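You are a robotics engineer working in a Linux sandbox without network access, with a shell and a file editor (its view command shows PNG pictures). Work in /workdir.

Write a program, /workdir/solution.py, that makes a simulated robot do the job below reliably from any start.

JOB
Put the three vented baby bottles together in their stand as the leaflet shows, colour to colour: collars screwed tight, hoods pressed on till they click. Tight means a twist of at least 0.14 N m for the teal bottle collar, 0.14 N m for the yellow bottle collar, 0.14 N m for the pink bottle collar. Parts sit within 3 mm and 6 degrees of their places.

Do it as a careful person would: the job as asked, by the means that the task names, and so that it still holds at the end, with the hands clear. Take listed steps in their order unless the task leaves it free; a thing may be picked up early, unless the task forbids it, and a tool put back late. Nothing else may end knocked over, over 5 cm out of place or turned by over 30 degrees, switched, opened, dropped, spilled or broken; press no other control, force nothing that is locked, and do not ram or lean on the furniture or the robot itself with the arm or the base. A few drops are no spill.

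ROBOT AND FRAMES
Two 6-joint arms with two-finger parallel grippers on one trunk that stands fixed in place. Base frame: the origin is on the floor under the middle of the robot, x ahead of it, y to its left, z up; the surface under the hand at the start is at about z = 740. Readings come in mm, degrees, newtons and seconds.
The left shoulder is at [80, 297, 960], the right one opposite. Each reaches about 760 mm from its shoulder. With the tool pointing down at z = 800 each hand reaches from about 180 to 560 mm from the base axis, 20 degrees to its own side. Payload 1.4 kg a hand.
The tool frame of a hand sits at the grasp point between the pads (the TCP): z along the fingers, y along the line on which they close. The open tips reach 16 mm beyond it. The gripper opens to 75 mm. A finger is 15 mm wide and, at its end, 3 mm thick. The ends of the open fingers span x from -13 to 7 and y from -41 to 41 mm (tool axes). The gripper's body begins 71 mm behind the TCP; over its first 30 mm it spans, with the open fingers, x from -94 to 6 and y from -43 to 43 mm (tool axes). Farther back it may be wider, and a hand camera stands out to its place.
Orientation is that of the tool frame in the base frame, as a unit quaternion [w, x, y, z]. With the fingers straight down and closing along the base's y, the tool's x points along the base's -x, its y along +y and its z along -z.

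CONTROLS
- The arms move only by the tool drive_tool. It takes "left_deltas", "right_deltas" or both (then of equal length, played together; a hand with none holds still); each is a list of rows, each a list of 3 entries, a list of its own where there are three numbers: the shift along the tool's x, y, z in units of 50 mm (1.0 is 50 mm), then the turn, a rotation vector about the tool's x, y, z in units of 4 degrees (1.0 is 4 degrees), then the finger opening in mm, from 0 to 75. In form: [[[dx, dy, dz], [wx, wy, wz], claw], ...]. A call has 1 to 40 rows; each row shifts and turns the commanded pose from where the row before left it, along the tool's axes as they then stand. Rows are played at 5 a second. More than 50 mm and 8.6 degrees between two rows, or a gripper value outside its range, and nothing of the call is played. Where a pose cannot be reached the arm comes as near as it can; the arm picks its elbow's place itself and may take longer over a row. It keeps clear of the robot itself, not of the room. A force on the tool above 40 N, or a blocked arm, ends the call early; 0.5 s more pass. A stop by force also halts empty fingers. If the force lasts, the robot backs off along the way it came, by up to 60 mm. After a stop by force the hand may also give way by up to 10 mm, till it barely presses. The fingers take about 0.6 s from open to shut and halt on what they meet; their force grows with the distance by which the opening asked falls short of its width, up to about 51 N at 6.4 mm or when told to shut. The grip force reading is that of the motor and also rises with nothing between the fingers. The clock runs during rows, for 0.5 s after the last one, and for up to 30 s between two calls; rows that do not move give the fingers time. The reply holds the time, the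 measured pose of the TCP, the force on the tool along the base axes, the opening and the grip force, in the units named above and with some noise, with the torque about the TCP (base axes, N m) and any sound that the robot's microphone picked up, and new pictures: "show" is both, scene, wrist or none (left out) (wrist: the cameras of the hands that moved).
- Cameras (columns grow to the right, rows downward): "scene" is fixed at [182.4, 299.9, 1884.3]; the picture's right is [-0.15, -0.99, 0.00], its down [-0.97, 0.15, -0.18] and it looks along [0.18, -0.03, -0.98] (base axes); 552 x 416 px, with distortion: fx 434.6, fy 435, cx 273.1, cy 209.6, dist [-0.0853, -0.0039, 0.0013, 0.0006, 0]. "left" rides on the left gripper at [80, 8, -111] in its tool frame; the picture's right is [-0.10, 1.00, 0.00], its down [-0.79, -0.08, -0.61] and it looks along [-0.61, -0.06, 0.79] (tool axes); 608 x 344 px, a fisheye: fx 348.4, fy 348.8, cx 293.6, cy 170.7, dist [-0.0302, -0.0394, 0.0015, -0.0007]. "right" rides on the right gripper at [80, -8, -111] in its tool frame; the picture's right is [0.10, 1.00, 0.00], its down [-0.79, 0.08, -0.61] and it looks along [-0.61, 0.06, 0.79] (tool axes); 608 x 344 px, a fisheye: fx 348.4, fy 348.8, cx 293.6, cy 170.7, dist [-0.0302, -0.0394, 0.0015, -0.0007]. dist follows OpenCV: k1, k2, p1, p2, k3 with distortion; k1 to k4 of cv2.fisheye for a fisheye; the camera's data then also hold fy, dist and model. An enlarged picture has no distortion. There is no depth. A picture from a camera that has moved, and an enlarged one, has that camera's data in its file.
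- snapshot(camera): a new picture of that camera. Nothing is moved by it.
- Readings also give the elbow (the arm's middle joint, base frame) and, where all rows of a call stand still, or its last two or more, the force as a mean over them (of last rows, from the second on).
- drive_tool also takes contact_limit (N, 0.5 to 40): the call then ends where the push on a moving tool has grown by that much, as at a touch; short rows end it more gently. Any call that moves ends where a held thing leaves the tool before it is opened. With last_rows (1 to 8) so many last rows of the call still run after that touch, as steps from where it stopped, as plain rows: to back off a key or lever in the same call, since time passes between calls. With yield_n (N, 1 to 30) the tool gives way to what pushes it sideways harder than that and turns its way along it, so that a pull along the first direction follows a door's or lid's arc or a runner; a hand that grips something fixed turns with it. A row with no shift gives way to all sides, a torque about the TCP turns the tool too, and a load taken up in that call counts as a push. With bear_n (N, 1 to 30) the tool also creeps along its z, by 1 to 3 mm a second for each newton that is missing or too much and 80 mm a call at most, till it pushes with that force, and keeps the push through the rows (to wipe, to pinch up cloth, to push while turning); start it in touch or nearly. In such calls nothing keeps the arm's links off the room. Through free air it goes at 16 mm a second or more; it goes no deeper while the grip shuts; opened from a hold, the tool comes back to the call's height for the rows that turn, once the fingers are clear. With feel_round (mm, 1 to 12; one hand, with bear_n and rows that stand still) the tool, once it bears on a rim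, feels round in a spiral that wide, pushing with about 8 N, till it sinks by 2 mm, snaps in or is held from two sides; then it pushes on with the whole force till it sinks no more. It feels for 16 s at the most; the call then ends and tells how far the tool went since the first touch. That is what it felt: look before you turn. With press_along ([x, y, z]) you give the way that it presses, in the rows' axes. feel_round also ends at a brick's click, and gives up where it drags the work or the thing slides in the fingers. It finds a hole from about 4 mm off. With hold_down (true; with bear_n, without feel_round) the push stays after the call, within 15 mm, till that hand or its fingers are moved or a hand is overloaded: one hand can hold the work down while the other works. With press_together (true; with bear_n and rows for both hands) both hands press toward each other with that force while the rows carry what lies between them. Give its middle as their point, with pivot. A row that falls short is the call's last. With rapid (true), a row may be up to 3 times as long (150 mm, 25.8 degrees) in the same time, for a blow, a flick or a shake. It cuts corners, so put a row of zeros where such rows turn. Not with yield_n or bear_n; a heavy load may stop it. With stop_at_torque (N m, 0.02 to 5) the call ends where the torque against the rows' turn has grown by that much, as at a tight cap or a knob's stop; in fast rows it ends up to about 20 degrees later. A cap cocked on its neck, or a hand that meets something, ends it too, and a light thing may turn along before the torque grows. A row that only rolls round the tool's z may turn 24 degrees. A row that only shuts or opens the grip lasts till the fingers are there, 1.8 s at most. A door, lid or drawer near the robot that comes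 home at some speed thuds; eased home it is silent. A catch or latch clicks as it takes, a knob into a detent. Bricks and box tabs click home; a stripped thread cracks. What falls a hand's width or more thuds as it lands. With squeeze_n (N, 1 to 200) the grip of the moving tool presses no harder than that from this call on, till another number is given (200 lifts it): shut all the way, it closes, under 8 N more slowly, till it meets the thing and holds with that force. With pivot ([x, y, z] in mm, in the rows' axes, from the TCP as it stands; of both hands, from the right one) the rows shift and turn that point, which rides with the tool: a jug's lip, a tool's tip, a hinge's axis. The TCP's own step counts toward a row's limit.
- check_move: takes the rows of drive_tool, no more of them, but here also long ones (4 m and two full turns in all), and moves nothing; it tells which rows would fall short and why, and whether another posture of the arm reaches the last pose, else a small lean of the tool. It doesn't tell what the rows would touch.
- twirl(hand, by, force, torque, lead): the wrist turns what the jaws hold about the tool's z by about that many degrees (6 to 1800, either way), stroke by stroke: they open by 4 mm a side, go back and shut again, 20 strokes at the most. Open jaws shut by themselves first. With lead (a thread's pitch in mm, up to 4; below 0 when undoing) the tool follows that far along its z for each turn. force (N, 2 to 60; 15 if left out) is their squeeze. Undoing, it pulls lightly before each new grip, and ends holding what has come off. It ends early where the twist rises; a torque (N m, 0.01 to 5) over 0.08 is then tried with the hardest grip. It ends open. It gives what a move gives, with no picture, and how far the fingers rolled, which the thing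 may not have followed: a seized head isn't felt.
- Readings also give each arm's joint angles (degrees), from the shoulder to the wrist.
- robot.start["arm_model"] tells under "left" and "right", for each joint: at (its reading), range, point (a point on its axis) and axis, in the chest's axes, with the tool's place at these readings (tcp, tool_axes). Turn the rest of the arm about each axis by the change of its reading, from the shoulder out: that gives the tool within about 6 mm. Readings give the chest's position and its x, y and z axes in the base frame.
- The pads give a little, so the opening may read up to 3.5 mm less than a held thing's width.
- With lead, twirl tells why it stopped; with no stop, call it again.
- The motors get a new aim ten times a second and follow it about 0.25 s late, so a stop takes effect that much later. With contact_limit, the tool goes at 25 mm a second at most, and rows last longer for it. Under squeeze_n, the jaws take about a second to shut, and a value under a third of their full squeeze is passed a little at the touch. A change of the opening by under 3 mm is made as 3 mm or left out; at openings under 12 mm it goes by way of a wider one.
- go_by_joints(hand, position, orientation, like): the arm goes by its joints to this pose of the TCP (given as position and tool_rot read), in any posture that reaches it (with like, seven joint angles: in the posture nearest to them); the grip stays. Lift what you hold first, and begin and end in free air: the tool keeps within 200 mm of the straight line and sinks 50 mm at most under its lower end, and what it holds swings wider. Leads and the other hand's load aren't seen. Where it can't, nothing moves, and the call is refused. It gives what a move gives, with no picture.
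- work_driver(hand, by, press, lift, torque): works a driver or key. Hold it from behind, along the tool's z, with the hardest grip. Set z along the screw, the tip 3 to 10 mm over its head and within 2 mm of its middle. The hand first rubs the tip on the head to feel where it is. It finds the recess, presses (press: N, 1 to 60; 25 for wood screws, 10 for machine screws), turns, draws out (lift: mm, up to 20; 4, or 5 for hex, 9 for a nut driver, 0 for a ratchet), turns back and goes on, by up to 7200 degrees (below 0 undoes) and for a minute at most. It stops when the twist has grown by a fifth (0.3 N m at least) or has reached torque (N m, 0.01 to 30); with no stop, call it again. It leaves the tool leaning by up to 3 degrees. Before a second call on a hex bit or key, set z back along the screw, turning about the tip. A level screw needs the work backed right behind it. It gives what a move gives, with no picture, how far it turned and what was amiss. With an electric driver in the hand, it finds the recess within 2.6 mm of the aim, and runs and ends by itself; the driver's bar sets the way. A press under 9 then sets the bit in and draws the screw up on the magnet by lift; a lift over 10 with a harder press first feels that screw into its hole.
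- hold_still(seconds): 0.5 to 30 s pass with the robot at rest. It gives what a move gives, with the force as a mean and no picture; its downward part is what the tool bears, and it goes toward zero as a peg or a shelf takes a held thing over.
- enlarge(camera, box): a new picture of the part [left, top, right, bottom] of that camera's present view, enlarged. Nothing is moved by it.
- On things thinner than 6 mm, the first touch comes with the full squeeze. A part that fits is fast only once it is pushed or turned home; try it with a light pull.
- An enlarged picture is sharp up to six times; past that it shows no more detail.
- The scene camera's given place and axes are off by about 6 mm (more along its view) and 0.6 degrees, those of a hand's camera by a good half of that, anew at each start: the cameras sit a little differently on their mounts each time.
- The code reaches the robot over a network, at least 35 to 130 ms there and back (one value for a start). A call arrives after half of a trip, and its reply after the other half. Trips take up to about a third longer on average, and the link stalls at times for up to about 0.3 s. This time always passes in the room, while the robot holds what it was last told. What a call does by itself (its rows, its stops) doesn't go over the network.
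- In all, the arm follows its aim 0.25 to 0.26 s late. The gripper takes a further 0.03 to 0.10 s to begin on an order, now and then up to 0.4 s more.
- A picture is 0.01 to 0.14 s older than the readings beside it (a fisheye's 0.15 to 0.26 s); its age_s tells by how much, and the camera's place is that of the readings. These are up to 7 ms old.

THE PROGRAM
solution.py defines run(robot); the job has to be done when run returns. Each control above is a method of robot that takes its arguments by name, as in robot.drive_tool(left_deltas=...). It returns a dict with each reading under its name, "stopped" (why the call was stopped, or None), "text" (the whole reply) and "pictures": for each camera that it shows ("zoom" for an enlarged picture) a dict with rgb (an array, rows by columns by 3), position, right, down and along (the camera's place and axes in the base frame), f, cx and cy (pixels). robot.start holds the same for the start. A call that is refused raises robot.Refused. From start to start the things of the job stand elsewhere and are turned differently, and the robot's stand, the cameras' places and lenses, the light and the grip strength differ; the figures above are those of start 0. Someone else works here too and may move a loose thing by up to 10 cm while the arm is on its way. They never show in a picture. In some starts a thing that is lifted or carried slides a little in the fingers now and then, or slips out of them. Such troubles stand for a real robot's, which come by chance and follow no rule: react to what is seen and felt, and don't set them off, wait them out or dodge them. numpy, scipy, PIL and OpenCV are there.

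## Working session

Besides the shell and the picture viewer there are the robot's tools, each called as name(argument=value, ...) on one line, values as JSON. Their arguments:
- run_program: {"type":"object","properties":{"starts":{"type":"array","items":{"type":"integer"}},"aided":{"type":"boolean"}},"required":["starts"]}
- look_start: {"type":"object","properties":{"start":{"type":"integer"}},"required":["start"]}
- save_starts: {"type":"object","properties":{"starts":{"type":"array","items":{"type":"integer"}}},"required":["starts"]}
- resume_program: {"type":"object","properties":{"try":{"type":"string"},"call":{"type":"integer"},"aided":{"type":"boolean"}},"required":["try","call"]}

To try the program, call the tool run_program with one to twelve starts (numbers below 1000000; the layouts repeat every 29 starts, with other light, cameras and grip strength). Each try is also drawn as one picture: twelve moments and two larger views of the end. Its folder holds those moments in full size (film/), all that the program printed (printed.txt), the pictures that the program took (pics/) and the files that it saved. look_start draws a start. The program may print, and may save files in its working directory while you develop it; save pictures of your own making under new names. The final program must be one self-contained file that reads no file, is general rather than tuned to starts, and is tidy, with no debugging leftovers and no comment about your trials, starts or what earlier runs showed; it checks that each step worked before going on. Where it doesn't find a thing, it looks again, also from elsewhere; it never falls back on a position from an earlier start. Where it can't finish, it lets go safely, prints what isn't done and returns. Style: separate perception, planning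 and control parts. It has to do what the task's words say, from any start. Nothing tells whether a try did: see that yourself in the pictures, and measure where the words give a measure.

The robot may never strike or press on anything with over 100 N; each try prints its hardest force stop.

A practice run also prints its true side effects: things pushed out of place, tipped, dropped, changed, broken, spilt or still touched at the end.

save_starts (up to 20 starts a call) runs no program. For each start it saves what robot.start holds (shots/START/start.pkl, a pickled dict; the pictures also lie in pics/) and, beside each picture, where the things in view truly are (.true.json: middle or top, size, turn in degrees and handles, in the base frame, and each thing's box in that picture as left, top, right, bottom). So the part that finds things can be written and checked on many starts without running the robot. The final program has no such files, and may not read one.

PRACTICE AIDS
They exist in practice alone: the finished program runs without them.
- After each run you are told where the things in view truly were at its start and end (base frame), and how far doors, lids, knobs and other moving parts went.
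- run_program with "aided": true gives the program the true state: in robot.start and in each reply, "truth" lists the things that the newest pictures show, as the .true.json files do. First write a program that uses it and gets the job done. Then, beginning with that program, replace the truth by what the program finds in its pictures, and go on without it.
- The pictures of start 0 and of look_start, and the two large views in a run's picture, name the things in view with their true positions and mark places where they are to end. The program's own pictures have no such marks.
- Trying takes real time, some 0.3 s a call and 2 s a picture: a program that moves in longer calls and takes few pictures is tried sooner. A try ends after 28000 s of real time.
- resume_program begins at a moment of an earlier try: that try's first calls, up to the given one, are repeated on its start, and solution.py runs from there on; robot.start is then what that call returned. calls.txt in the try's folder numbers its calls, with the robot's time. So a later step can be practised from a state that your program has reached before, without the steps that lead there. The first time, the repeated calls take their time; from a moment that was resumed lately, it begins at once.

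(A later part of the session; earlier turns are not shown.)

```bash
cd /workdir && cat src/e_eyes.py src/g_control.py
```

```text
# ======================================================================================
# Perception, part 4: taking pictures and keeping track of every part.
# ======================================================================================

INVENTORY = [(kind, colour) for kind in ("well", "collar", "hood") for colour in COLOURS] \
    + [(kind, None) for kind in ("bottle", "vent", "teat")] * 3

Handling = collections.namedtuple("Handling", "grip width least squeeze seat entry narrow mouth slack capture")
Handling.__doc__ = """How a part is held and where it goes.

grip, width: the height at which it is pinched and its width there; least: the narrowest gap that still holds it;
squeeze: the force on it (N); seat: the height of its foot in the stand;
entry: how far above that it is clear of what lies below; narrow: how far above that the close fit begins;
mouth: the height on the part of the rim that enters that fit; slack: how much too high it may seem and be home;
capture: from how far aside it slips home by itself when it is let go or pressed.
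"""
HANDLING = {"bottle": Handling(64.0, 52.0, 35, 25, 8.0, 24.0, 22.0, 0.0, 5.0, 0),
            "vent": Handling(86.2, 14.0, 4, 15, 44.0, 72.0, 4.0, 68.0, 1.8, 0),
            "teat": Handling(10.5, 30.4, 16, 8, 118.0, 13.0, 2.5, 0.0, 1.8, 1.3),
            "collar": Handling(9.5, 49.0, 35, 25, 109.0, 49.0, 8.0, 0.0, 3.0, 0),
            "capped": Handling(105.5, 49.0, 35, 35, 8.0, 24.0, 22.0, 0.0, 5.0, 0),
            "hood": Handling(13.0, 50.5, 35, 30, 120.0, 38.0, 3.0, 0.0, 2.0, 2.3)}
RESTS_ON = {"bottle": None, "vent": "bottle", "teat": "vent", "collar": "teat", "capped": None, "hood": "capped"}

Sighting = collections.namedtuple("Sighting", "misfit part")


def top_of(well):
    return well.stack[-1].kind if well.stack else None


def takes(well, part):
    """Whether a part is the one that goes into a well next."""
    return part.kind != "well" and part.colour in (None, well.colour) and RESTS_ON[part.kind] == top_of(well)


def misfit(part, seat, squeezed=False):
    """How badly a part sits on its seat; under 1 is good. In the fingers it may hover a little above it."""
    how = HANDLING[part.kind]
    above, aside = (part.at(how.mouth) - seat.at(how.mouth))[2], flat_distance(part.at(how.mouth), seat.foot)
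    slack = 4.2 if squeezed and aside < how.capture else how.slack
    return max(above / slack, aside / 3.5, angle_between(part.axis, UP) / ((4.5 if squeezed else 3.8) * DEG))


def at_likely_distance(seen, expected, height, eye):
    """A picture tells distance poorly, so a part that is roughly where it was expected is drawn that way along the ray."""
    ray, off = unit(seen.at(height) - eye), seen.at(height) - expected.at(height)
    weights, trust = np.array([0.8, 0.8, 2.0]) ** -2, 1.6 ** -2
    step = -(off * weights) @ ray / ((ray * weights) @ ray + trust)
    return seen.moved(seen.foot + step * ray) if (off + step * ray) ** 2 @ weights + trust * step ** 2 < 8 else seen


class Eyes:
    """Knows what is where: the loose parts and wells (in the atlas), what the wells hold, and the fixtures."""

    def __init__(self, robot, arms, atlas):
        self.robot, self.arms, self.atlas = robot, arms, atlas
        self.stacks = {colour: [] for colour in COLOURS}
        self.inventory = list(INVENTORY)
        self.slabs, self.merits, self.confirmed = [], {}, []

    def known(self, kind, colour=None):
        """The loose parts or wells of a kind, the surest first."""
        bodies = [body for body in self.atlas.bodies if body.kind == kind and colour in (None, body.colour)]
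        return sorted(bodies, key=lambda body: -self.merits[body])

    def well(self, colour):
        return next(iter(self.known("well", colour)), None)

    def held(self):
        return [arm.held.carried(*arm.pose()) for arm in self.arms.values() if arm.held]

    def stacked(self):
        return [part for well in self.known("well") for part in well.contents()]

    def things(self):
        return self.atlas.bodies + self.stacked() + self.slabs

    def note(self, body, merit=1.0, spread=(30, 30, 0.3)):
        if body.kind == "well":
            body.stack = self.stacks[body.colour]
        self.atlas.add(body, spread)
        self.merits[body] = merit

    def forget(self, body):
        if body in self.merits:
            self.atlas.remove(body)
            del self.merits[body]

    def patterns(self, entries):
        return [Body(kind, colour, np.zeros(3), stack=self.stacks[colour] if kind == "well" else ())
                for kind, colour in dict.fromkeys(entries)]

    def missing(self):
        """Patterns of the parts that haven't been seen in one place at least twice."""
        present = [body for body in self.atlas.bodies if self.merits[body] > 1]
        present += [part for stack in self.stacks.values() for part in stack] + self.held()
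        return self.patterns((kind, colour) for kind, colour in self.inventory if self.inventory.count((kind, colour))
                             > sum(body.kind == kind and colour in (None, body.colour) for body in present))

    def unite(self, colour):
        """From now on a bottle and what is screwed onto it count as one part."""
        for entry in (("bottle", None), ("vent", None), ("teat", None), ("collar", colour)):
            self.inventory.remove(entry)
        self.inventory.append(("capped", colour))
        self.stacks[colour][:] = [Body("capped", colour, self.stacks[colour][0].foot)]

    def scene_view(self):
        """The scene camera's picture of the table, put together from enlarged tiles."""
        whole = View(self.robot.start["pictures"]["scene"])
        corners = whole.project(list(itertools.product((150, 480, 820), (-550, 100, 750), (TABLE, TABLE + 120))))
        low, high = np.maximum(corners.min(0), 0), np.minimum(corners.max(0), whole.size)
        cuts = [np.linspace(a, b, int((b - a) / 220) + 2) for a, b in zip(low, high)]
        boxes = [np.clip([left - 8, top - 8, right + 8, bottom + 8], 0, np.tile(whole.size, 2))
                 for left, right in zip(cuts[0], cuts[0][1:]) for top, bottom in zip(cuts[1], cuts[1][1:])]
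        view = View(mosaic([self.robot.enlarge(camera="scene", box=box.astype(int).tolist())["pictures"]["zoom"]
                            for box in boxes]))
        return view, SceneCamera(view)

    def hand_view(self, arm, calibrate):
        picture = self.robot.snapshot(camera=arm.side)["pictures"][arm.side]
        if calibrate:
            self.atlas.learn_mount(arm.side, picture, arm.gap)
        return View(picture), HandCamera(arm.side, arm.q, arm.slack)

    def look(self, arm=None, survey=False, toppled=False):
        """Takes a picture with a hand's camera or the scene's and brings the knowledge up to date by it."""
        view, camera = self.hand_view(arm, survey) if arm else self.scene_view()
        view.eye, view.axes = camera.pose(self.atlas.state[Atlas.COLUMNS[camera.name]])
        if arm:
            hide_fingers(view, *arm.pose(), arm.gap)
        self.atlas.orient(view, camera, self.things() + self.held())
        self.confirmed = self.review(view, camera, 10 if arm and not survey else 30)
        self.discover(view, camera, self.confirmed, self.patterns(self.inventory) if survey else self.missing(), toppled)
        if toppled:
            self.search_seats(view)
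        return view

    def review(self, view, camera, most):
        """Learns from the parts that are where they were, and forgets those where the bare table shows."""
        screens = self.things() + self.held()
        confirmed = self.atlas.learn(view, camera, screens, most)
        for body in self.atlas.landmarks(view):
            others = besides(screens, body)
            if body in confirmed and not miscoloured(view, body, others):
                self.merits[body] += 1
                if body.kind == "bottle":
                    body.colour = band_colour(view, body, others) or body.colour
            elif body in confirmed or (colour_share(view, body, others, view.palette().maps["table"]) or 0) > 0.7:
                self.forget(body)
        return [body for body in confirmed if body in self.merits]

    def discover(self, view, camera, confirmed, wanted, toppled):
        """Searches a view for parts; a find replaces a part of its kind that wasn't confirmed in that spot."""
        if not wanted:
            return
        doubtful = [body for body in self.atlas.landmarks(view) if body not in confirmed]
        known = besides(self.atlas.bodies, *doubtful) + self.stacked() + self.held()
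        found = find_parts(Plan([view]), wanted, known, self.slabs, toppled)
        for body, merit in found.items():
            rivals = [other for other in doubtful if other in self.merits and material(other) == material(body)
                      and overlap_in(view, body, other)]
            if all(self.merits[rival] < 2.5 for rival in rivals) and not any(
                    clash(body, other) for other in besides(self.atlas.bodies, *rivals)):
                for rival in rivals:
                    self.forget(rival)
                if body.kind == "bottle":
                    body.colour = band_colour(view, body, known + besides(found, body))
                self.note(body, merit, (30, 30, 0.3 if stands(body) else 2))
        self.confirmed += self.atlas.learn(view, camera, self.things() + self.held(), among=list(found))

    def screens(self, part):
        """All things but the one that stands for this part."""
        return [thing for thing in self.things() + self.held() if not (
            isinstance(thing, Body) and thing.kind == part.kind and np.allclose(thing.foot, part.foot, atol=9))]

    def locate(self, view, guess, sway=0.0, spread=(3, 3, 2)):
        """A close measurement of a part that is about where it is thought to be, or None if it doesn't show there."""
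        others = self.screens(guess)
        near, far = (Fit(view, start, others, spread, sway) for start in (guess, confirm(view, guess, others)[1]))
        fit = far if far.quality > near.quality + 0.1 else near
        return fit.body if fit.quality > 0.5 and fit.count >= 25 else None

    def seat(self, view, well, part):
        """Where a part belongs in a well, going by the bottle under it where the view shows that."""
        base = well.contents()[0] if well.stack and part.kind not in ("bottle", "capped") else well
        seen = self.locate(view, base, spread=(1.5, 1.5, 1)) or base
        return part.moved(seen.at(HANDLING[part.kind].seat - (base.foot - well.foot)[2]), UP)

    def find_on_seat(self, view, seat):
        """The part that is on a seat, askew or not, or None."""
        others = self.screens(seat)
        turns = [np.zeros(3)] + [tilt * DEG * heading(k * 45 * DEG) for tilt in (9, 18) for k in range(8)]
        shifts = np.array(list(itertools.product((-4, -2, 0, 2, 4), (-4, -2, 0, 2, 4), np.arange(-4, 13, 1.5))))
        fit = seek(view, seat, others, turns, shifts, (2, 2, 3), HANDLING[seat.kind].mouth)
        coloured = (colour_share(view, fit.body, others, view.palette().maps[material(seat)]) or 0) > 0.5
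        return fit.body if fit.quality > (0.55 if coloured else 0.75) and fit.count >= 25 else None

    def audit(self, view, well):
        """The top part in a well as a view shows it and how badly it sits, or None if it doesn't show."""
        seat = self.seat(view, well, well.stack[-1])
        seen = self.find_on_seat(view, seat)
        return seen and Sighting(misfit(seen, seat), seen)

    def collar_height(self, view, well):
        """How high over the well's foot a view shows the collar's foot; infinite if it doesn't show."""
        bottle, *_, collar = well.contents()
        bottle, collar = self.locate(view, bottle), self.locate(view, collar.moved(collar.at(-3)), 2 * DEG)
        return well.stack[0].foot[2] + (collar.foot - bottle.foot)[2] if bottle and collar else np.inf

    def search_seats(self, view):
        """Notes as loose any missing part that has dropped onto its seat."""
        for well, part in itertools.product(self.known("well"), self.missing()):
            if takes(well, part):
                seen = self.find_on_seat(view, self.seat(view, well, part))
                if seen and not any(body.kind == seen.kind and clash(body, seen) for body in self.atlas.bodies):
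                    self.note(seen, 0.9, (2, 2, 2))

    def refit_held(self, view, arm):
        """Measures how the part sits in the fingers, allowing that it has slid or swung; tells whether it shows there."""
        tcp, axes = arm.pose()
        known, across = arm.held.carried(tcp, axes), axes[:, 1]
        pinched_at = (PINCH - arm.held.foot) @ arm.held.axis
        give = max(1 - arm.gap / HANDLING["teat"].width, 0) * (known.kind == "teat")
        shifts = np.arange(-6, 12.1)[:, None, None] * -UP + np.array([-2, 0, 2])[:, None] * np.cross(across, UP)
        fit = seek(view, known, self.things(), np.arange(-50, 51, 5)[:, None] * DEG * across, shifts.reshape(-1, 3),
                   (1, 1, 2), pinched_at, np.eye(3) - give * np.outer(across, across))
        if fit.quality > 0.5:
            arm.held = at_likely_distance(fit.body, arm.taken.carried(tcp, axes), pinched_at, view.eye).within(tcp, axes)
        return fit.quality > 0.33


# ======================================================================================
# Control, part 1: two soft arms with friction in their joints.
# ======================================================================================

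class Rig:
    """The link to the robot: keeps both arms' readings up to date and notes what is heard."""

    def __init__(self, robot, models):
        self.robot, self.heard = robot, ""
        self.arms = {side: Arm(self, models[side], robot.start) for side in SIDES}

    def drive(self, arm, rows, **options):
        try:
            reply = self.robot.drive_tool(**{arm.side + "_deltas": rows}, **options)
        except self.robot.Refused as refusal:
            raise Setback("a move was refused") from refusal
        self.heard += " ".join(line for line in reply["text"].splitlines() if line.startswith("heard"))
        for each in self.arms.values():
            each.read(reply)
        if reply["stopped"] or "out of reach" in reply["text"]:
            self.aim_anew(reply)
            raise Setback(reply["stopped"] or "the arm can't get there")

    def aim_anew(self, reply):
        """After a call that has ended early, the rows go on from where the hands are."""
        for side, arm in self.arms.items():
            if reply["stopped"] or f"{side} hand out of reach" in reply["text"]:
                arm.aim = forward(side, arm.q)
            if f"{side} hand out of reach" in reply["text"]:
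                with contextlib.suppress(self.robot.Refused):
                    arm.read(self.robot.go_by_joints(hand=side, position=reply[side + "_position"],
                                                     orientation=reply[side + "_tool_rot"]))


class Arm:
    """Drives one arm in joint space. Each joint's aim leads the joint by what its friction takes."""

    STIFFNESS = np.array([80.0, 80.0, 80.0, 10.0, 10.0, 10.0])
    FRICTION = np.array([0.45, 0.55, 0.98, 1.14, 0.95, 0.9]) * DEG
    FRICTION_BY_LOAD = np.array([0, 0.12, 0, 0.11, 0, 0]) * DEG
    SAG = np.array([0, -0.32, -0.15, -0.03, 0, 0]) * DEG
    LAG = np.array([0, 0, 0, 0.09, 0.09, 0.09])
    LEAST_STEP = np.array([0.03, 0.03, 0.03, 0.06, 0.08, 0.15]) * DEG
    PLAY = 0.12 * DEG
    SCATTER = np.array([0.1, 0.17, 0.25, 0.25, 0.2, 0.15]) * DEG
    DRIFT = np.r_[np.full(3, 0.45), np.full(3, 0.06 * DEG)]
    FINE = [0, 1, 3]
    RUN_UP = np.array([0.45, -1.2, 0, -1.0, 0, 0]) * DEG

    def __init__(self, rig, model, readings):
        self.rig, self.side, self.model = rig, model.side, model
        self.read(readings)
        self.aim, self.claw = forward(self.side, self.q), self.gap
        self.slack, self.held, self.taken = np.zeros(6), None, None

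    def read(self, reply):
        side, s = self.side, SIDES[self.side]
        j = reply[side + "_joint angles"]
        q = np.array([s * j[0], j[1], j[3], j[4], s * (j[5] - 90), s * j[6]]) * DEG
        shifts = jacobian(side, q)[:3]
        missing = np.array(reply[side + "_position"]) - forward(side, q)[0]
        self.q = q + shifts.T @ np.linalg.solve(shifts @ shifts.T + np.eye(3) * (0.2 / (0.03 * DEG)) ** 2, missing)
        self.gap = float(np.clip(reply[side + "_finger_gap"], 0, WIDEST))
        self.force = np.array(reply[side + "_wrist_force"])
        self.moment = np.array(reply[side + "_moment"])

    def pose(self):
        return self.model.tool(self.q, self.slack)

    def where(self, spot):
        """Where a spot that rides with the tool is."""
        tcp, axes = self.pose()
        return tcp + axes @ spot

    def play(self, aims):
        """Sends joint aims as rows of tool steps, one aim to a row unless the step is too long."""
        rows, poses = [], []
        tcp, axes = self.aim
        for goal, goal_axes in zip(*forward(self.side, np.array(aims))):
            shift, spin = goal - tcp, turn_of(axes.T @ goal_axes)
            parts = int(max(np.linalg.norm(shift) / 49, np.linalg.norm(spin) / (8.5 * DEG))) + 1
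            for _ in range(parts):
                rows.append([(axes.T @ shift / parts / 50).tolist(), (spin / parts / (4 * DEG)).tolist(), self.claw])
                tcp, axes = tcp + shift / parts, axes @ turn(spin / parts)
                poses.append((tcp, axes))
        for first in range(0, len(rows), 40):
            self.rig.drive(self, rows[first:first + 40])
            self.aim = poses[first:first + 40][-1]

    def follow(self, path, push=0.0, free=False):
        """Takes the joints along a path, a point to a row: through free air, or pushing down with some force."""
        if (freedom(np.array(path)) < min(freedom(self.q), 0) - 2 * DEG).any():
            raise Setback("the way leads out of reach")
        aims, leads, start, at, way = [], [], self.q, self.q, np.zeros(6)
        for q, force in zip(path, np.broadcast_to(push, len(path))):
            going = np.abs(q - at) > self.LEAST_STEP
            way, step = np.where(going, np.sign(q - at), way), np.where(going, q - at, 0)
            at, self.slack = at + step, np.clip(self.slack + step / self.PLAY, -1, 1)
            tcp, axes = forward(self.side, q)
            load = jacobian(self.side, q, tcp + axes @ PINCH)[2] * -force / 1000
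            aims.append(at + self.SAG + load / self.STIFFNESS)
            leads.append(way * (self.FRICTION + self.FRICTION_BY_LOAD * np.abs(weight_torques(self.side, q))))
        speeds = np.gradient(np.array([self.q, *path, path[-1]]), 0.2, axis=0)[1:-1]
        self.play([*(np.array(aims) + leads + speeds * self.LAG), *(aims[-1] + k * leads[-1] for k in (1, 0.5))])
        if free:
            self.trim(path[-1], (way != 0) | (np.abs(self.q - start) > self.SCATTER))

    def trim(self, goal, moved):
        """The pose that the rows add up to drifts from the one reckoned here; what the joints miss by tells how far."""
        rates = (np.linalg.inv(jacobian(self.side, self.q)) * self.DRIFT / self.SCATTER[:, None])[moved]
        misses = np.clip((self.q - goal) / self.SCATTER, -3.5, 3.5)[moved]
        drift = self.DRIFT * np.linalg.solve(rates.T @ rates + np.eye(6), rates.T @ misses)
        self.aim = self.aim[0] + drift[:3], turn(drift[3:]) @ self.aim[1]

    def travel(self, path, pace=34.0, **manner):
        """Goes along a fine path of joint angles at about pace mm to a row, starting and ending gently."""
        path = np.array([self.q, *path])
        tcps, axes = forward(self.side, path)
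        turns = np.arccos(np.clip(((axes[1:] * axes[:-1]).sum((1, 2)) - 1) / 2, -1, 1))
        steps = np.maximum(np.linalg.norm(np.diff(tcps, axis=0), axis=1) / pace, turns / (6 * DEG))
        lengths = np.r_[0, np.cumsum(np.nan_to_num(steps))]
        count = int(lengths[-1] + 4)
        speed = np.minimum(np.minimum(np.arange(count) + 1, (count - np.arange(count)) ** 2 / 5), 3)
        marks = lengths[-1] * np.cumsum(speed) / speed.sum()
        self.follow(np.array([np.interp(marks, lengths, angles) for angles in path.T]).T, **manner)

    def glide(self, tcp, axes, pace=12.0):
        """Takes the pinch point along a straight line; where it must, the tool leans outward to stay within reach."""
        start, start_axes = self.where(PINCH), self.pose()[1]
        share = np.linspace(0, 1, 9)[1:, None]
        turns = Rotation.from_rotvec(share * turn_of(axes @ start_axes.T)).as_matrix() @ start_axes
        leans = Rotation.from_rotvec(np.arange(20)[:, None] * -DEG * rot_z(self.q[0])[:, 1]).as_matrix()[:, None] @ turns
        slack = np.clip(self.slack + np.nan_to_num(self.model.joints(tcp, axes) - self.q) / self.PLAY, -1, 1)
        q = self.model.joints(start + (tcp + axes @ PINCH - start) * share - leans @ PINCH, leans, slack)
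        self.travel(q[(freedom(q) > DEG).argmax(0), np.arange(len(share))], pace)

    def fine_step(self, spot, goal):
        """The turns of base, shoulder and pitch joint that take a spot of the tool to a goal, and their levers."""
        step, levers = np.zeros((2, 6))
        for _ in range(3):
            tcp, axes = self.model.tool(self.q + step, self.slack)
            rates = jacobian(self.side, self.q + step, forward(self.side, self.q + step)[0] + axes @ spot)[:3, self.FINE]
            step[self.FINE] += np.linalg.solve(rates, goal - tcp - axes @ spot)
            levers[self.FINE] = np.linalg.norm(rates, axis=0)
        return step, levers

    def settle(self, spot, goal, across, height=np.inf):
        """Repeats a short run-up with each joint that friction has left off its mark; tells whether any was.

        With no tolerance in height the shoulder stays, so that sinking is all that is left to do.
        """
        steer = np.zeros(6)
        for attempt in range(8):
            step, levers = self.fine_step(spot, goal)
            off = np.abs(step) * levers > [across, height, 1, across, 1, 1]
            if not off.any():
                break
            steer += 0.3 * step * off * (attempt > 0)
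            play = (-np.sign(self.RUN_UP) - self.slack) * self.model.errors[ArmModel.PLAY]
            stroke = np.outer((0.7, 1, 1, 0.6, 0.3, 0.1, 0), self.RUN_UP)
            self.follow(self.q + off * (step + play + steer + stroke), free=True)
        return attempt > 0

    def sink(self, spot, height):
        """Lowers a spot of the tool to a height by the shoulder alone, which keeps it on a known arc."""
        step = np.zeros(6)
        step[1] = (height - self.where(spot)[2]) / jacobian(self.side, self.q, self.where(spot))[2, 1]
        self.follow([self.q + k * step for k in (0.25, 0.5, 0.7, 0.85, 0.95, 1)])

    def orbit(self, centre, axis, angle, push=0.0, advance=0.0, start=None):
        """Turns the hand clockwise round an axis through its pinch point, from its present axes or from start."""
        share = np.linspace(0, 1, int(abs(angle) / (5 * DEG)) + 2)[1:, None]
        axes = Rotation.from_rotvec(-share * angle * axis).as_matrix() @ (self.pose()[1] if start is None else start)
        self.travel(self.model.joints(centre - share * advance * axis - axes @ PINCH, axes), push=push)

    def grip(self, opening, squeeze=None):
        self.claw = float(min(opening, WIDEST))
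        self.rig.drive(self, [[[0, 0, 0], [0, 0, 0], self.claw]] * 2, **({"squeeze_n": squeeze} if squeeze else {}))
```

```bash
cd /workdir && cat src/f_planning.py
```

```text
# ======================================================================================
# Planning: how to hold each part, which arm takes it, and the ways between the things.
# ======================================================================================

class Setback(Exception):
    """A step did not work out; the job looks again and retries it."""


LEANS = np.array([-30, -20, -10, 0, 8, 15, 22, 28, 34, 40, 45, 49, 52, 55, 64]) * DEG
SIDE_LEANS = np.array([-150, -135, -120, -105, -90, -75, -60, -45, 78, 90, 105, 120, 135, 150]) * DEG
APPROACH = 75.0
HEADROOM = 14.0
PARKED = {"left": np.array([65, -35, 130, 70, 0, 0]) * DEG, "right": np.array([-12, -35, 130, 70, 0, 0]) * DEG}
WAITING = {"left": np.array([25, -12, 108, 72, 0, 0]) * DEG, "right": np.array([-5, -12, 108, 72, 0, 0]) * DEG}
LOOKOUTS = {"left": np.array([(25, -25, 130, 60, 0, -15), (-5, -15, 115, 75, 0, 20), (-45, -25, 130, 60, 0, 0),
                              (-25, 0, 110, 70, 12, -25), (10, -35, 130, 70, 0, 0)]) * DEG,
            "right": np.array([(10, -25, 130, 60, 0, 15), (45, -25, 130, 60, 0, -10), (25, 0, 110, 70, -12, 25),
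                               (0, -35, 130, 70, 0, 0)]) * DEG}

Move = collections.namedtuple("Move", "cost side part held spot")
Move.__doc__ = "An arm takes a part so that it sits as held in the tool's frame; spot is a stopover on the table, if any."


def opening_for(place):
    """How far the fingers open round a part at a place; round an upright vent, wider than its flange."""
    return 54.0 if place.kind == "vent" and place.axis[2] > 0.9 else HANDLING[place.kind].width + 18


def in_hand(part, lean, height=None):
    """A part in the frame of the tool that pinches it with this lean against its axis."""
    axis = UP @ tool_axes(0, lean)
    height = height or HANDLING[part.kind].grip + 2.2 * ramp(lean ** 2, 0, (50 * DEG) ** 2)
    return part.moved(PINCH - axis * height, axis)


def holds(part):
    """The ways to hold a part that serve to set it into its place."""
    return [in_hand(part, lean) for lean in LEANS]


def side_holds(part):
    """More ways to hold a part, which only serve to lay it down elsewhere; a vent may be taken by its tube."""
    if part.kind != "vent":
        return [in_hand(part, lean, HANDLING[part.kind].grip) for lean in SIDE_LEANS]
    return [in_hand(part, lean * DEG) for lean in (-42, 78, 88, 97)] + [
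        in_hand(part, lean, 36) for lean in SIDE_LEANS if not -50 * DEG < lean < 85 * DEG]


def ways_to_lie(part):
    return [resting(part, part.middle()[:2], OTHER_TILTS[part.kind][0] * DEG, yaw * DEG) for yaw in range(0, 360, 45)]


def centred(held):
    """A part in the tool's frame, once the closing fingers have brought it square and to their middle."""
    height, axis = (PINCH - held.foot) @ held.axis, unit(held.axis * [1, 0, 1])
    return held.moved(held.at(height) * [1, 0, 1] - height * axis, axis)


def carrying(held, place, axes, spins=0.0):
    """The tool's pose nearest to these axes that has the held part at a place, then spun round the part's axis."""
    frame = place.axes()
    axes = frame @ rot_z(spins) @ frame.T @ swing(axes @ held.axis, place.axis) @ axes
    return place.foot - axes @ held.foot, axes


def way_out(place, axes):
    """The shift that takes a part clear of the table or of what it sits in."""
    if place.foot[2] < TABLE + 4 or place.axis[2] < 0.9:
        return HEADROOM * UP - 20 * axes[..., 2]
    return (HEADROOM + HANDLING[place.kind].entry) * UP


def filled(corners, spacing):
    """Points on all lines between the corners of a convex body."""
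    share = np.linspace(0, 1, 40)[:, None, None, None]
    points = (corners[:, None] * share + corners * (1 - share)).reshape(-1, 3)
    return points[np.unique(np.round(points / spacing), axis=0, return_index=True)[1]]


def box(low, high):
    return np.array(list(itertools.product(*zip(low, high))), float)


@functools.lru_cache(maxsize=None)
def hand_points(side, opening):
    """Points on the fingers, the gripper's body and its camera, in the tool's frame."""
    finger = np.vstack([filled(piece, spacing) for piece, spacing in zip(FINGER_PIECES, (3, 9, 22))])
    camera = np.array([87, -8 * SIDES[side], -124])
    return np.vstack([(finger + [0, opening / 2, 0]) * [1, sign, 1] for sign in (-1, 1)] + [
        filled(box((-74, -30, -230), (-14, 30, -90)), 30), camera + filled(box([-12] * 3, [12] * 3), 12) @ rot_y(38 * DEG),
        np.linspace((0, 0, -125), camera, 10)])


def strain(q):
    """How awkward postures are: near a joint's limit, with the wrist far round or the elbow almost straight."""
    margin = freedom(q)
    cost = (8 * DEG / np.maximum(margin, DEG)) ** 2 + (q[..., 4] / (45 * DEG)) ** 2 + (q[..., 5] / (110 * DEG)) ** 2
    cost += (np.maximum(58 * DEG - q[..., 2], 0) / (10 * DEG)) ** 2
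    return np.where(margin > 2.5 * DEG, cost, np.inf)


class Terrain:
    """How high things stand over each spot of the table, grown by several margins."""

    CELL, CORNER, SIZE = 2.0, np.array([60.0, -700.0]), np.array([440, 780])
    MARGINS = np.array([0, 2, 4, 7, 11, 16, 24])
    PENALTIES = np.array([300, 50, 16, 6, 2.2, 0.8, 0.25, 0])

    def __init__(self, points, wall):
        heights = np.zeros(self.SIZE, np.float32)
        np.maximum.at(heights, self.cells(points), points[:, 2])
        x, y = self.CORNER[:, None, None] + self.CELL * np.indices(self.SIZE)
        heights[(x < 165) & (np.abs(y) < 425)] = 895
        heights[np.hypot(x - 60, np.abs(y) - 300) < 62] = 1010
        heights[(y < wall) | (x > 900) | (x > 790) & (y < -280)] = 1200
        discs = (cv2.getStructuringElement(cv2.MORPH_ELLIPSE, (m // 2 * 2 + 1,) * 2) for m in self.MARGINS)
        self.levels = np.dstack([cv2.dilate(heights, disc) + m for disc, m in zip(discs, self.MARGINS.tolist())])

    def cells(self, points):
        index = np.clip(((points[..., :2] - self.CORNER) / self.CELL + 0.5).astype(int), 0, self.SIZE - 1)
        return index[..., 0], index[..., 1]

    def crowding(self, points, table_weights=1.0):
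        """A cost for each set of points that grows as it nears something."""
        kept = (points[..., 2:] > self.levels[self.cells(points)]).all(-2).sum(-1)
        over_table = np.searchsorted(self.MARGINS, ((points[..., 2] - TABLE) * table_weights).min(-1))
        return self.PENALTIES[np.minimum(kept, over_table)]

    def cost(self, cloud, tcps, axes):
        """The crowding of points in a tool's frame at some poses; the fingertips may come close to the table."""
        return self.crowding(tcps[..., None, :] + cloud @ axes.swapaxes(-1, -2), 1 + 11 * ramp(cloud[:, 2], -30, 0))

    def sight_cost(self, eyes, point):
        """A cost for each eye whose line of sight to a point is cut."""
        lines = point + unit(eyes - point)[..., None, :] * np.arange(45, 260, 6)[:, None]
        return np.minimum(self.crowding(lines, 9.0), 20) / 4


class Planner:
    """Chooses grips, stopovers and routes from what the eyes know."""

    RAISE = np.array([0, -1, 0, 0.8, 0, 0]) * DEG
    SPINS = np.arange(360, 0, -6) * DEG
    DIRECT, AWKWARD, HOPELESS = 22.0, 70.0, 200.0

    def __init__(self, eyes, arms):
        self.eyes, self.arms, self.wall = eyes, arms, -470.0

    def terrain(self, without=None, more=()):
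        """The terrain of all things but a part itself and those on one plumb line with it."""
        bodies = self.eyes.atlas.bodies + self.eyes.stacked()
        self.wall = min([self.wall] + [body.foot[1] - 110 for body in bodies if self.eyes.merits.get(body, 0) > 2])
        plates = [well.at(8) + r * heading(np.arange(120) * 3 * DEG) for well in self.eyes.known("well") for r in (36, 45)]
        bodies = [body for body in bodies if without is None or flat_distance(body.middle(), without.middle()) > 12]
        return Terrain(np.vstack([np.zeros((1, 3)), *plates, *more]
                                 + [thing.points(2.5) for thing in bodies + self.eyes.slabs]), self.wall)

    def cloud(self, arm):
        hand = hand_points(arm.side, round(arm.gap))
        return np.vstack([hand, arm.held.points(8)]) if arm.held else hand

    def spin_costs(self, side, held, place, terrain, and_ways=True):
        """The cost of holding a part at a place at each spin, and of the ways to and from there."""
        model, cloud = self.arms[side].model, hand_points(side, opening_for(place))
        tcps, axes = carrying(held, place, np.eye(3), self.SPINS)
        poses = np.array([tcps + way_out(place, axes)] + [tcps - k * APPROACH * axes[..., 2] for k in (0, 0.4, 1)]
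                         if and_ways else [tcps])
        costs = strain(model.joints(poses, axes)).max(0)
        if place.kind == "hood" and place.foot[2] > TABLE + 100:
            costs += 25 * ramp(angle_between(held.axis, -UP), 38 * DEG, 55 * DEG)  # a leaning wrist can't press hard
        fit = np.isfinite(costs)
        if fit.any():
            costs[fit] += terrain.cost(cloud, poses[:, fit], axes[fit]).max(0)
            costs[fit] += terrain.sight_cost(poses[-1, fit] + axes[fit] @ model.mount()[0], place.at((PINCH - held.foot) @ held.axis))
        return costs, axes

    def stance(self, side, held, place, terrain=None):
        """The least cost of having a held part at a place, and the tool's axes for it."""
        costs, axes = self.spin_costs(side, held, place, terrain or self.terrain(place))
        return costs.min(), axes[costs.argmin()]

    def grips(self, place, terrain=None, ways=holds):
        """For each arm and each way to hold it, the cost of having a part at this place."""
        terrain = terrain or self.terrain(place)
        return np.array([[self.stance(side, held, place, terrain)[0] for held in ways(place)] for side in SIDES])

    def move(self, part, costs, spot=None, ways=holds):
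        """The best of the grips that have these costs."""
        costs = costs + (((LEANS - 12 * DEG) / (25 * DEG)) ** 2 if ways is holds else 5)
        arm, way = np.unravel_index(costs.argmin(), costs.shape)
        return Move(costs.min(), list(SIDES)[arm], part, ways(part)[way], spot)

    def free_spots(self, part, terrain, count):
        """Upright places for a part on free table, the roomiest and most central first."""
        spots = np.array(list(itertools.product(range(270, 531, 20), range(-240, 461, 20), [TABLE])))
        costs = np.hypot(spots[:, 0] - 370, spots[:, 1] * 0.6) / 50
        for radius, height, weight in ((28, 1, 1), (50, 1, 0.01), (75, 50, 0.01), (110, 60, 0.005)):
            disc = np.vstack([heading(np.arange(24) * 15 * DEG) * radius * k for k in (1, 0.5)])
            costs += weight * terrain.crowding(spots[:, None] + disc + height * UP, 99.0)
        chosen = []
        for spot in spots[np.argsort(costs)]:
            if len(chosen) < count and all(flat_distance(spot, other.foot) > 45 for other in chosen):
                chosen.append(part.moved(spot, UP))
        return chosen

    def best_move(self, errands):
        """The best first move for any of the errands (part, seat, added cost) and its seat; by stopovers if need be."""
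        grips = functools.lru_cache(maxsize=None)(self.grips)
        choices = [(self.move(part, grips(part) + grips(seat) + extra), seat) for part, seat, extra in errands]
        part, seat, extra = min(errands, key=lambda errand: grips(errand[0]).min() + grips(errand[1]).min() + errand[2])
        terrain = self.terrain(part)

        def best():
            return min(choices, key=lambda choice: choice[0].cost)

        def onward(spot):
            return self.move(spot, grips(spot, terrain) + grips(seat)).cost + extra + 6

        if best()[0].cost > self.DIRECT:
            choices += [(self.move(part, grips(part) + grips(spot, terrain) + onward(spot), spot), seat)
                        for spot in self.free_spots(part, terrain, 6)]
        if best()[0].cost > self.AWKWARD:
            for spot in self.free_spots(part, terrain, 3):
                for laid in ways_to_lie(spot):
                    stood_up = self.move(laid, grips(laid, terrain) + grips(spot, terrain)).cost + onward(spot) + 15
                    rest = min(onward(laid), stood_up) + 15
                    choices += [(self.move(part, grips(part, terrain, ways) + grips(laid, terrain, ways) + rest, laid, ways), seat)
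                                for ways in (holds, side_holds) if rest < best()[0].cost]
        return best()

    def stopover(self, arm):
        """A place on the table for the part in an arm's hand: upright if that can be done."""
        terrain = self.terrain()
        spots = self.free_spots(arm.held, terrain, 14)
        return min(spots + ways_to_lie(spots[0]),
                   key=lambda spot: self.stance(arm.side, arm.held, spot, terrain)[0] + 50 * (not stands(spot)))

    def stroke(self, side, held, place, terrain):
        """The widest clockwise turn round a part's axis: its cost, the tool's axes at its start, and its angle."""
        costs, axes = self.spin_costs(side, held, place, terrain, and_ways=False)
        best = (np.inf, axes[0], 0)
        for steps in (25, 20, 16, 13, 10, 8, 6, 4):
            worst = np.max([np.roll(costs, -k) for k in range(steps + 1)], axis=0) + 60 / steps
            best = min(best, (worst.min(), axes[worst.argmin()], steps * 6 * DEG), key=lambda choice: choice[0])
        return best

    def screwing(self, collar):
        """The arm, the grip, the first axes and the angle of the strokes that run a collar down in the stand."""
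        terrain, choices = self.terrain(collar), []
        for side, lean in itertools.product(SIDES, LEANS[LEANS > 0]):
            held = in_hand(collar, lean)
            cost, axes, angle = self.stroke(side, held, collar, terrain)
            choices.append((cost + ((lean - 14 * DEG) / (15 * DEG)) ** 2, side, held, axes, angle))
        best = min(choices, key=lambda choice: choice[0])
        if best[0] > self.HOPELESS:
            raise Setback(f"no way to turn the {collar}")
        return best[1:]

    def meeting(self, arm, helper):
        """Where an arm holds a bottle out for its helper: the place, the arm's axes and stroke, the helper's grip and axes."""
        terrain, choices, s = self.terrain(), [], SIDES[arm.side]
        held = in_hand(arm.held, 90 * DEG, 32)
        for x, y, z, bearing, tilt in itertools.product((340, 390), (20, 70), (900, 940, 980), (55, 80), (50, 65)):
            axis = UP * np.cos(tilt * DEG) - heading(s * bearing * DEG) * np.sin(tilt * DEG)
            place = arm.held.moved(np.array([x, -s * y, z]) - axis * HANDLING["capped"].grip, axis)
            cost, axes, angle = self.stroke(arm.side, arm.held, place, terrain)
            costs, helper_axes = self.spin_costs(helper.side, held, place, terrain)
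            cost += costs.min() + 3 * terrain.crowding(place.points(8) - 12 * UP) + z / 60
            choices.append((cost, place, axes, angle, held, helper_axes[costs.argmin()]))
        return min(choices, key=lambda choice: choice[0])[1:]

    def vantages(self, arm, body, near):
        """Postures from which a hand's camera sees a part from several sides, the best first; near is where it goes next."""
        point = body.at(0.7 * body.shape.height)
        bearing = np.arctan2(*(point - arm_base(arm.side))[1::-1])
        turns, leans, aside, far = np.array(list(itertools.product(
            np.arange(-60, 61, 20) * DEG, np.arange(-25, 46, 14) * DEG, (-0.36, 0.36) if arm.held else (0,),
            (260, 320, 400)))).T
        axes = tool_axes(bearing + turns, leans)
        rays = np.einsum("nij,nj->ni", axes, unit(np.c_[np.full(len(far), -0.42), aside, np.ones(len(far))]))
        eyes = point - far[:, None] * rays
        tcps = eyes - axes @ arm.model.mount()[0]
        q, terrain, chosen = arm.model.joints(tcps, axes), self.terrain(), []
        costs = (strain(q) + np.nan_to_num(np.abs(q - near).max(1)) + leans ** 2 + far / 80
                 + np.maximum(900 - tcps[:, 2], 0) / 8 + 3 * terrain.cost(self.cloud(arm), tcps - 15 * UP, axes)
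                 + 2 * self.terrain(body).sight_cost(eyes, point))
        while len(chosen) < 3 and costs.min() < 100:
            chosen.append(q[costs.argmin()])
            costs = costs + 30 * ramp(rays @ rays[costs.argmin()], np.cos(35 * DEG), 1)
        return chosen

    def route(self, arm, goal, more=()):
        """A path of joint angles to a goal that rises over whatever is in the way."""
        if not freedom(goal) > 0:
            raise Setback("a place is out of reach")
        paths = []
        for first, last in itertools.product((0, 4, 9, 15, 23), repeat=2):
            corners = np.clip([arm.q, arm.q + first * self.RAISE, goal + last * self.RAISE, goal], JOINT_LOW, JOINT_HIGH)
            legs = np.vstack([np.linspace(a, b, n) for a, b, n in zip(corners, corners[1:], (6, 24, 6))])
            paths.append(np.vstack([(legs[:-2] + legs[1:-1] + legs[2:]) / 3, goal]))
        tcps, axes = arm.model.tool(np.array(paths))
        crowding = self.terrain(more=more).cost(self.cloud(arm), tcps - 10 * UP, axes)
        steps = np.linalg.norm(np.diff(tcps, axis=1, prepend=tcps[:, :1]), axis=2)
        return paths[(steps * (1 + 6 * crowding)).sum(1).argmin()]
```

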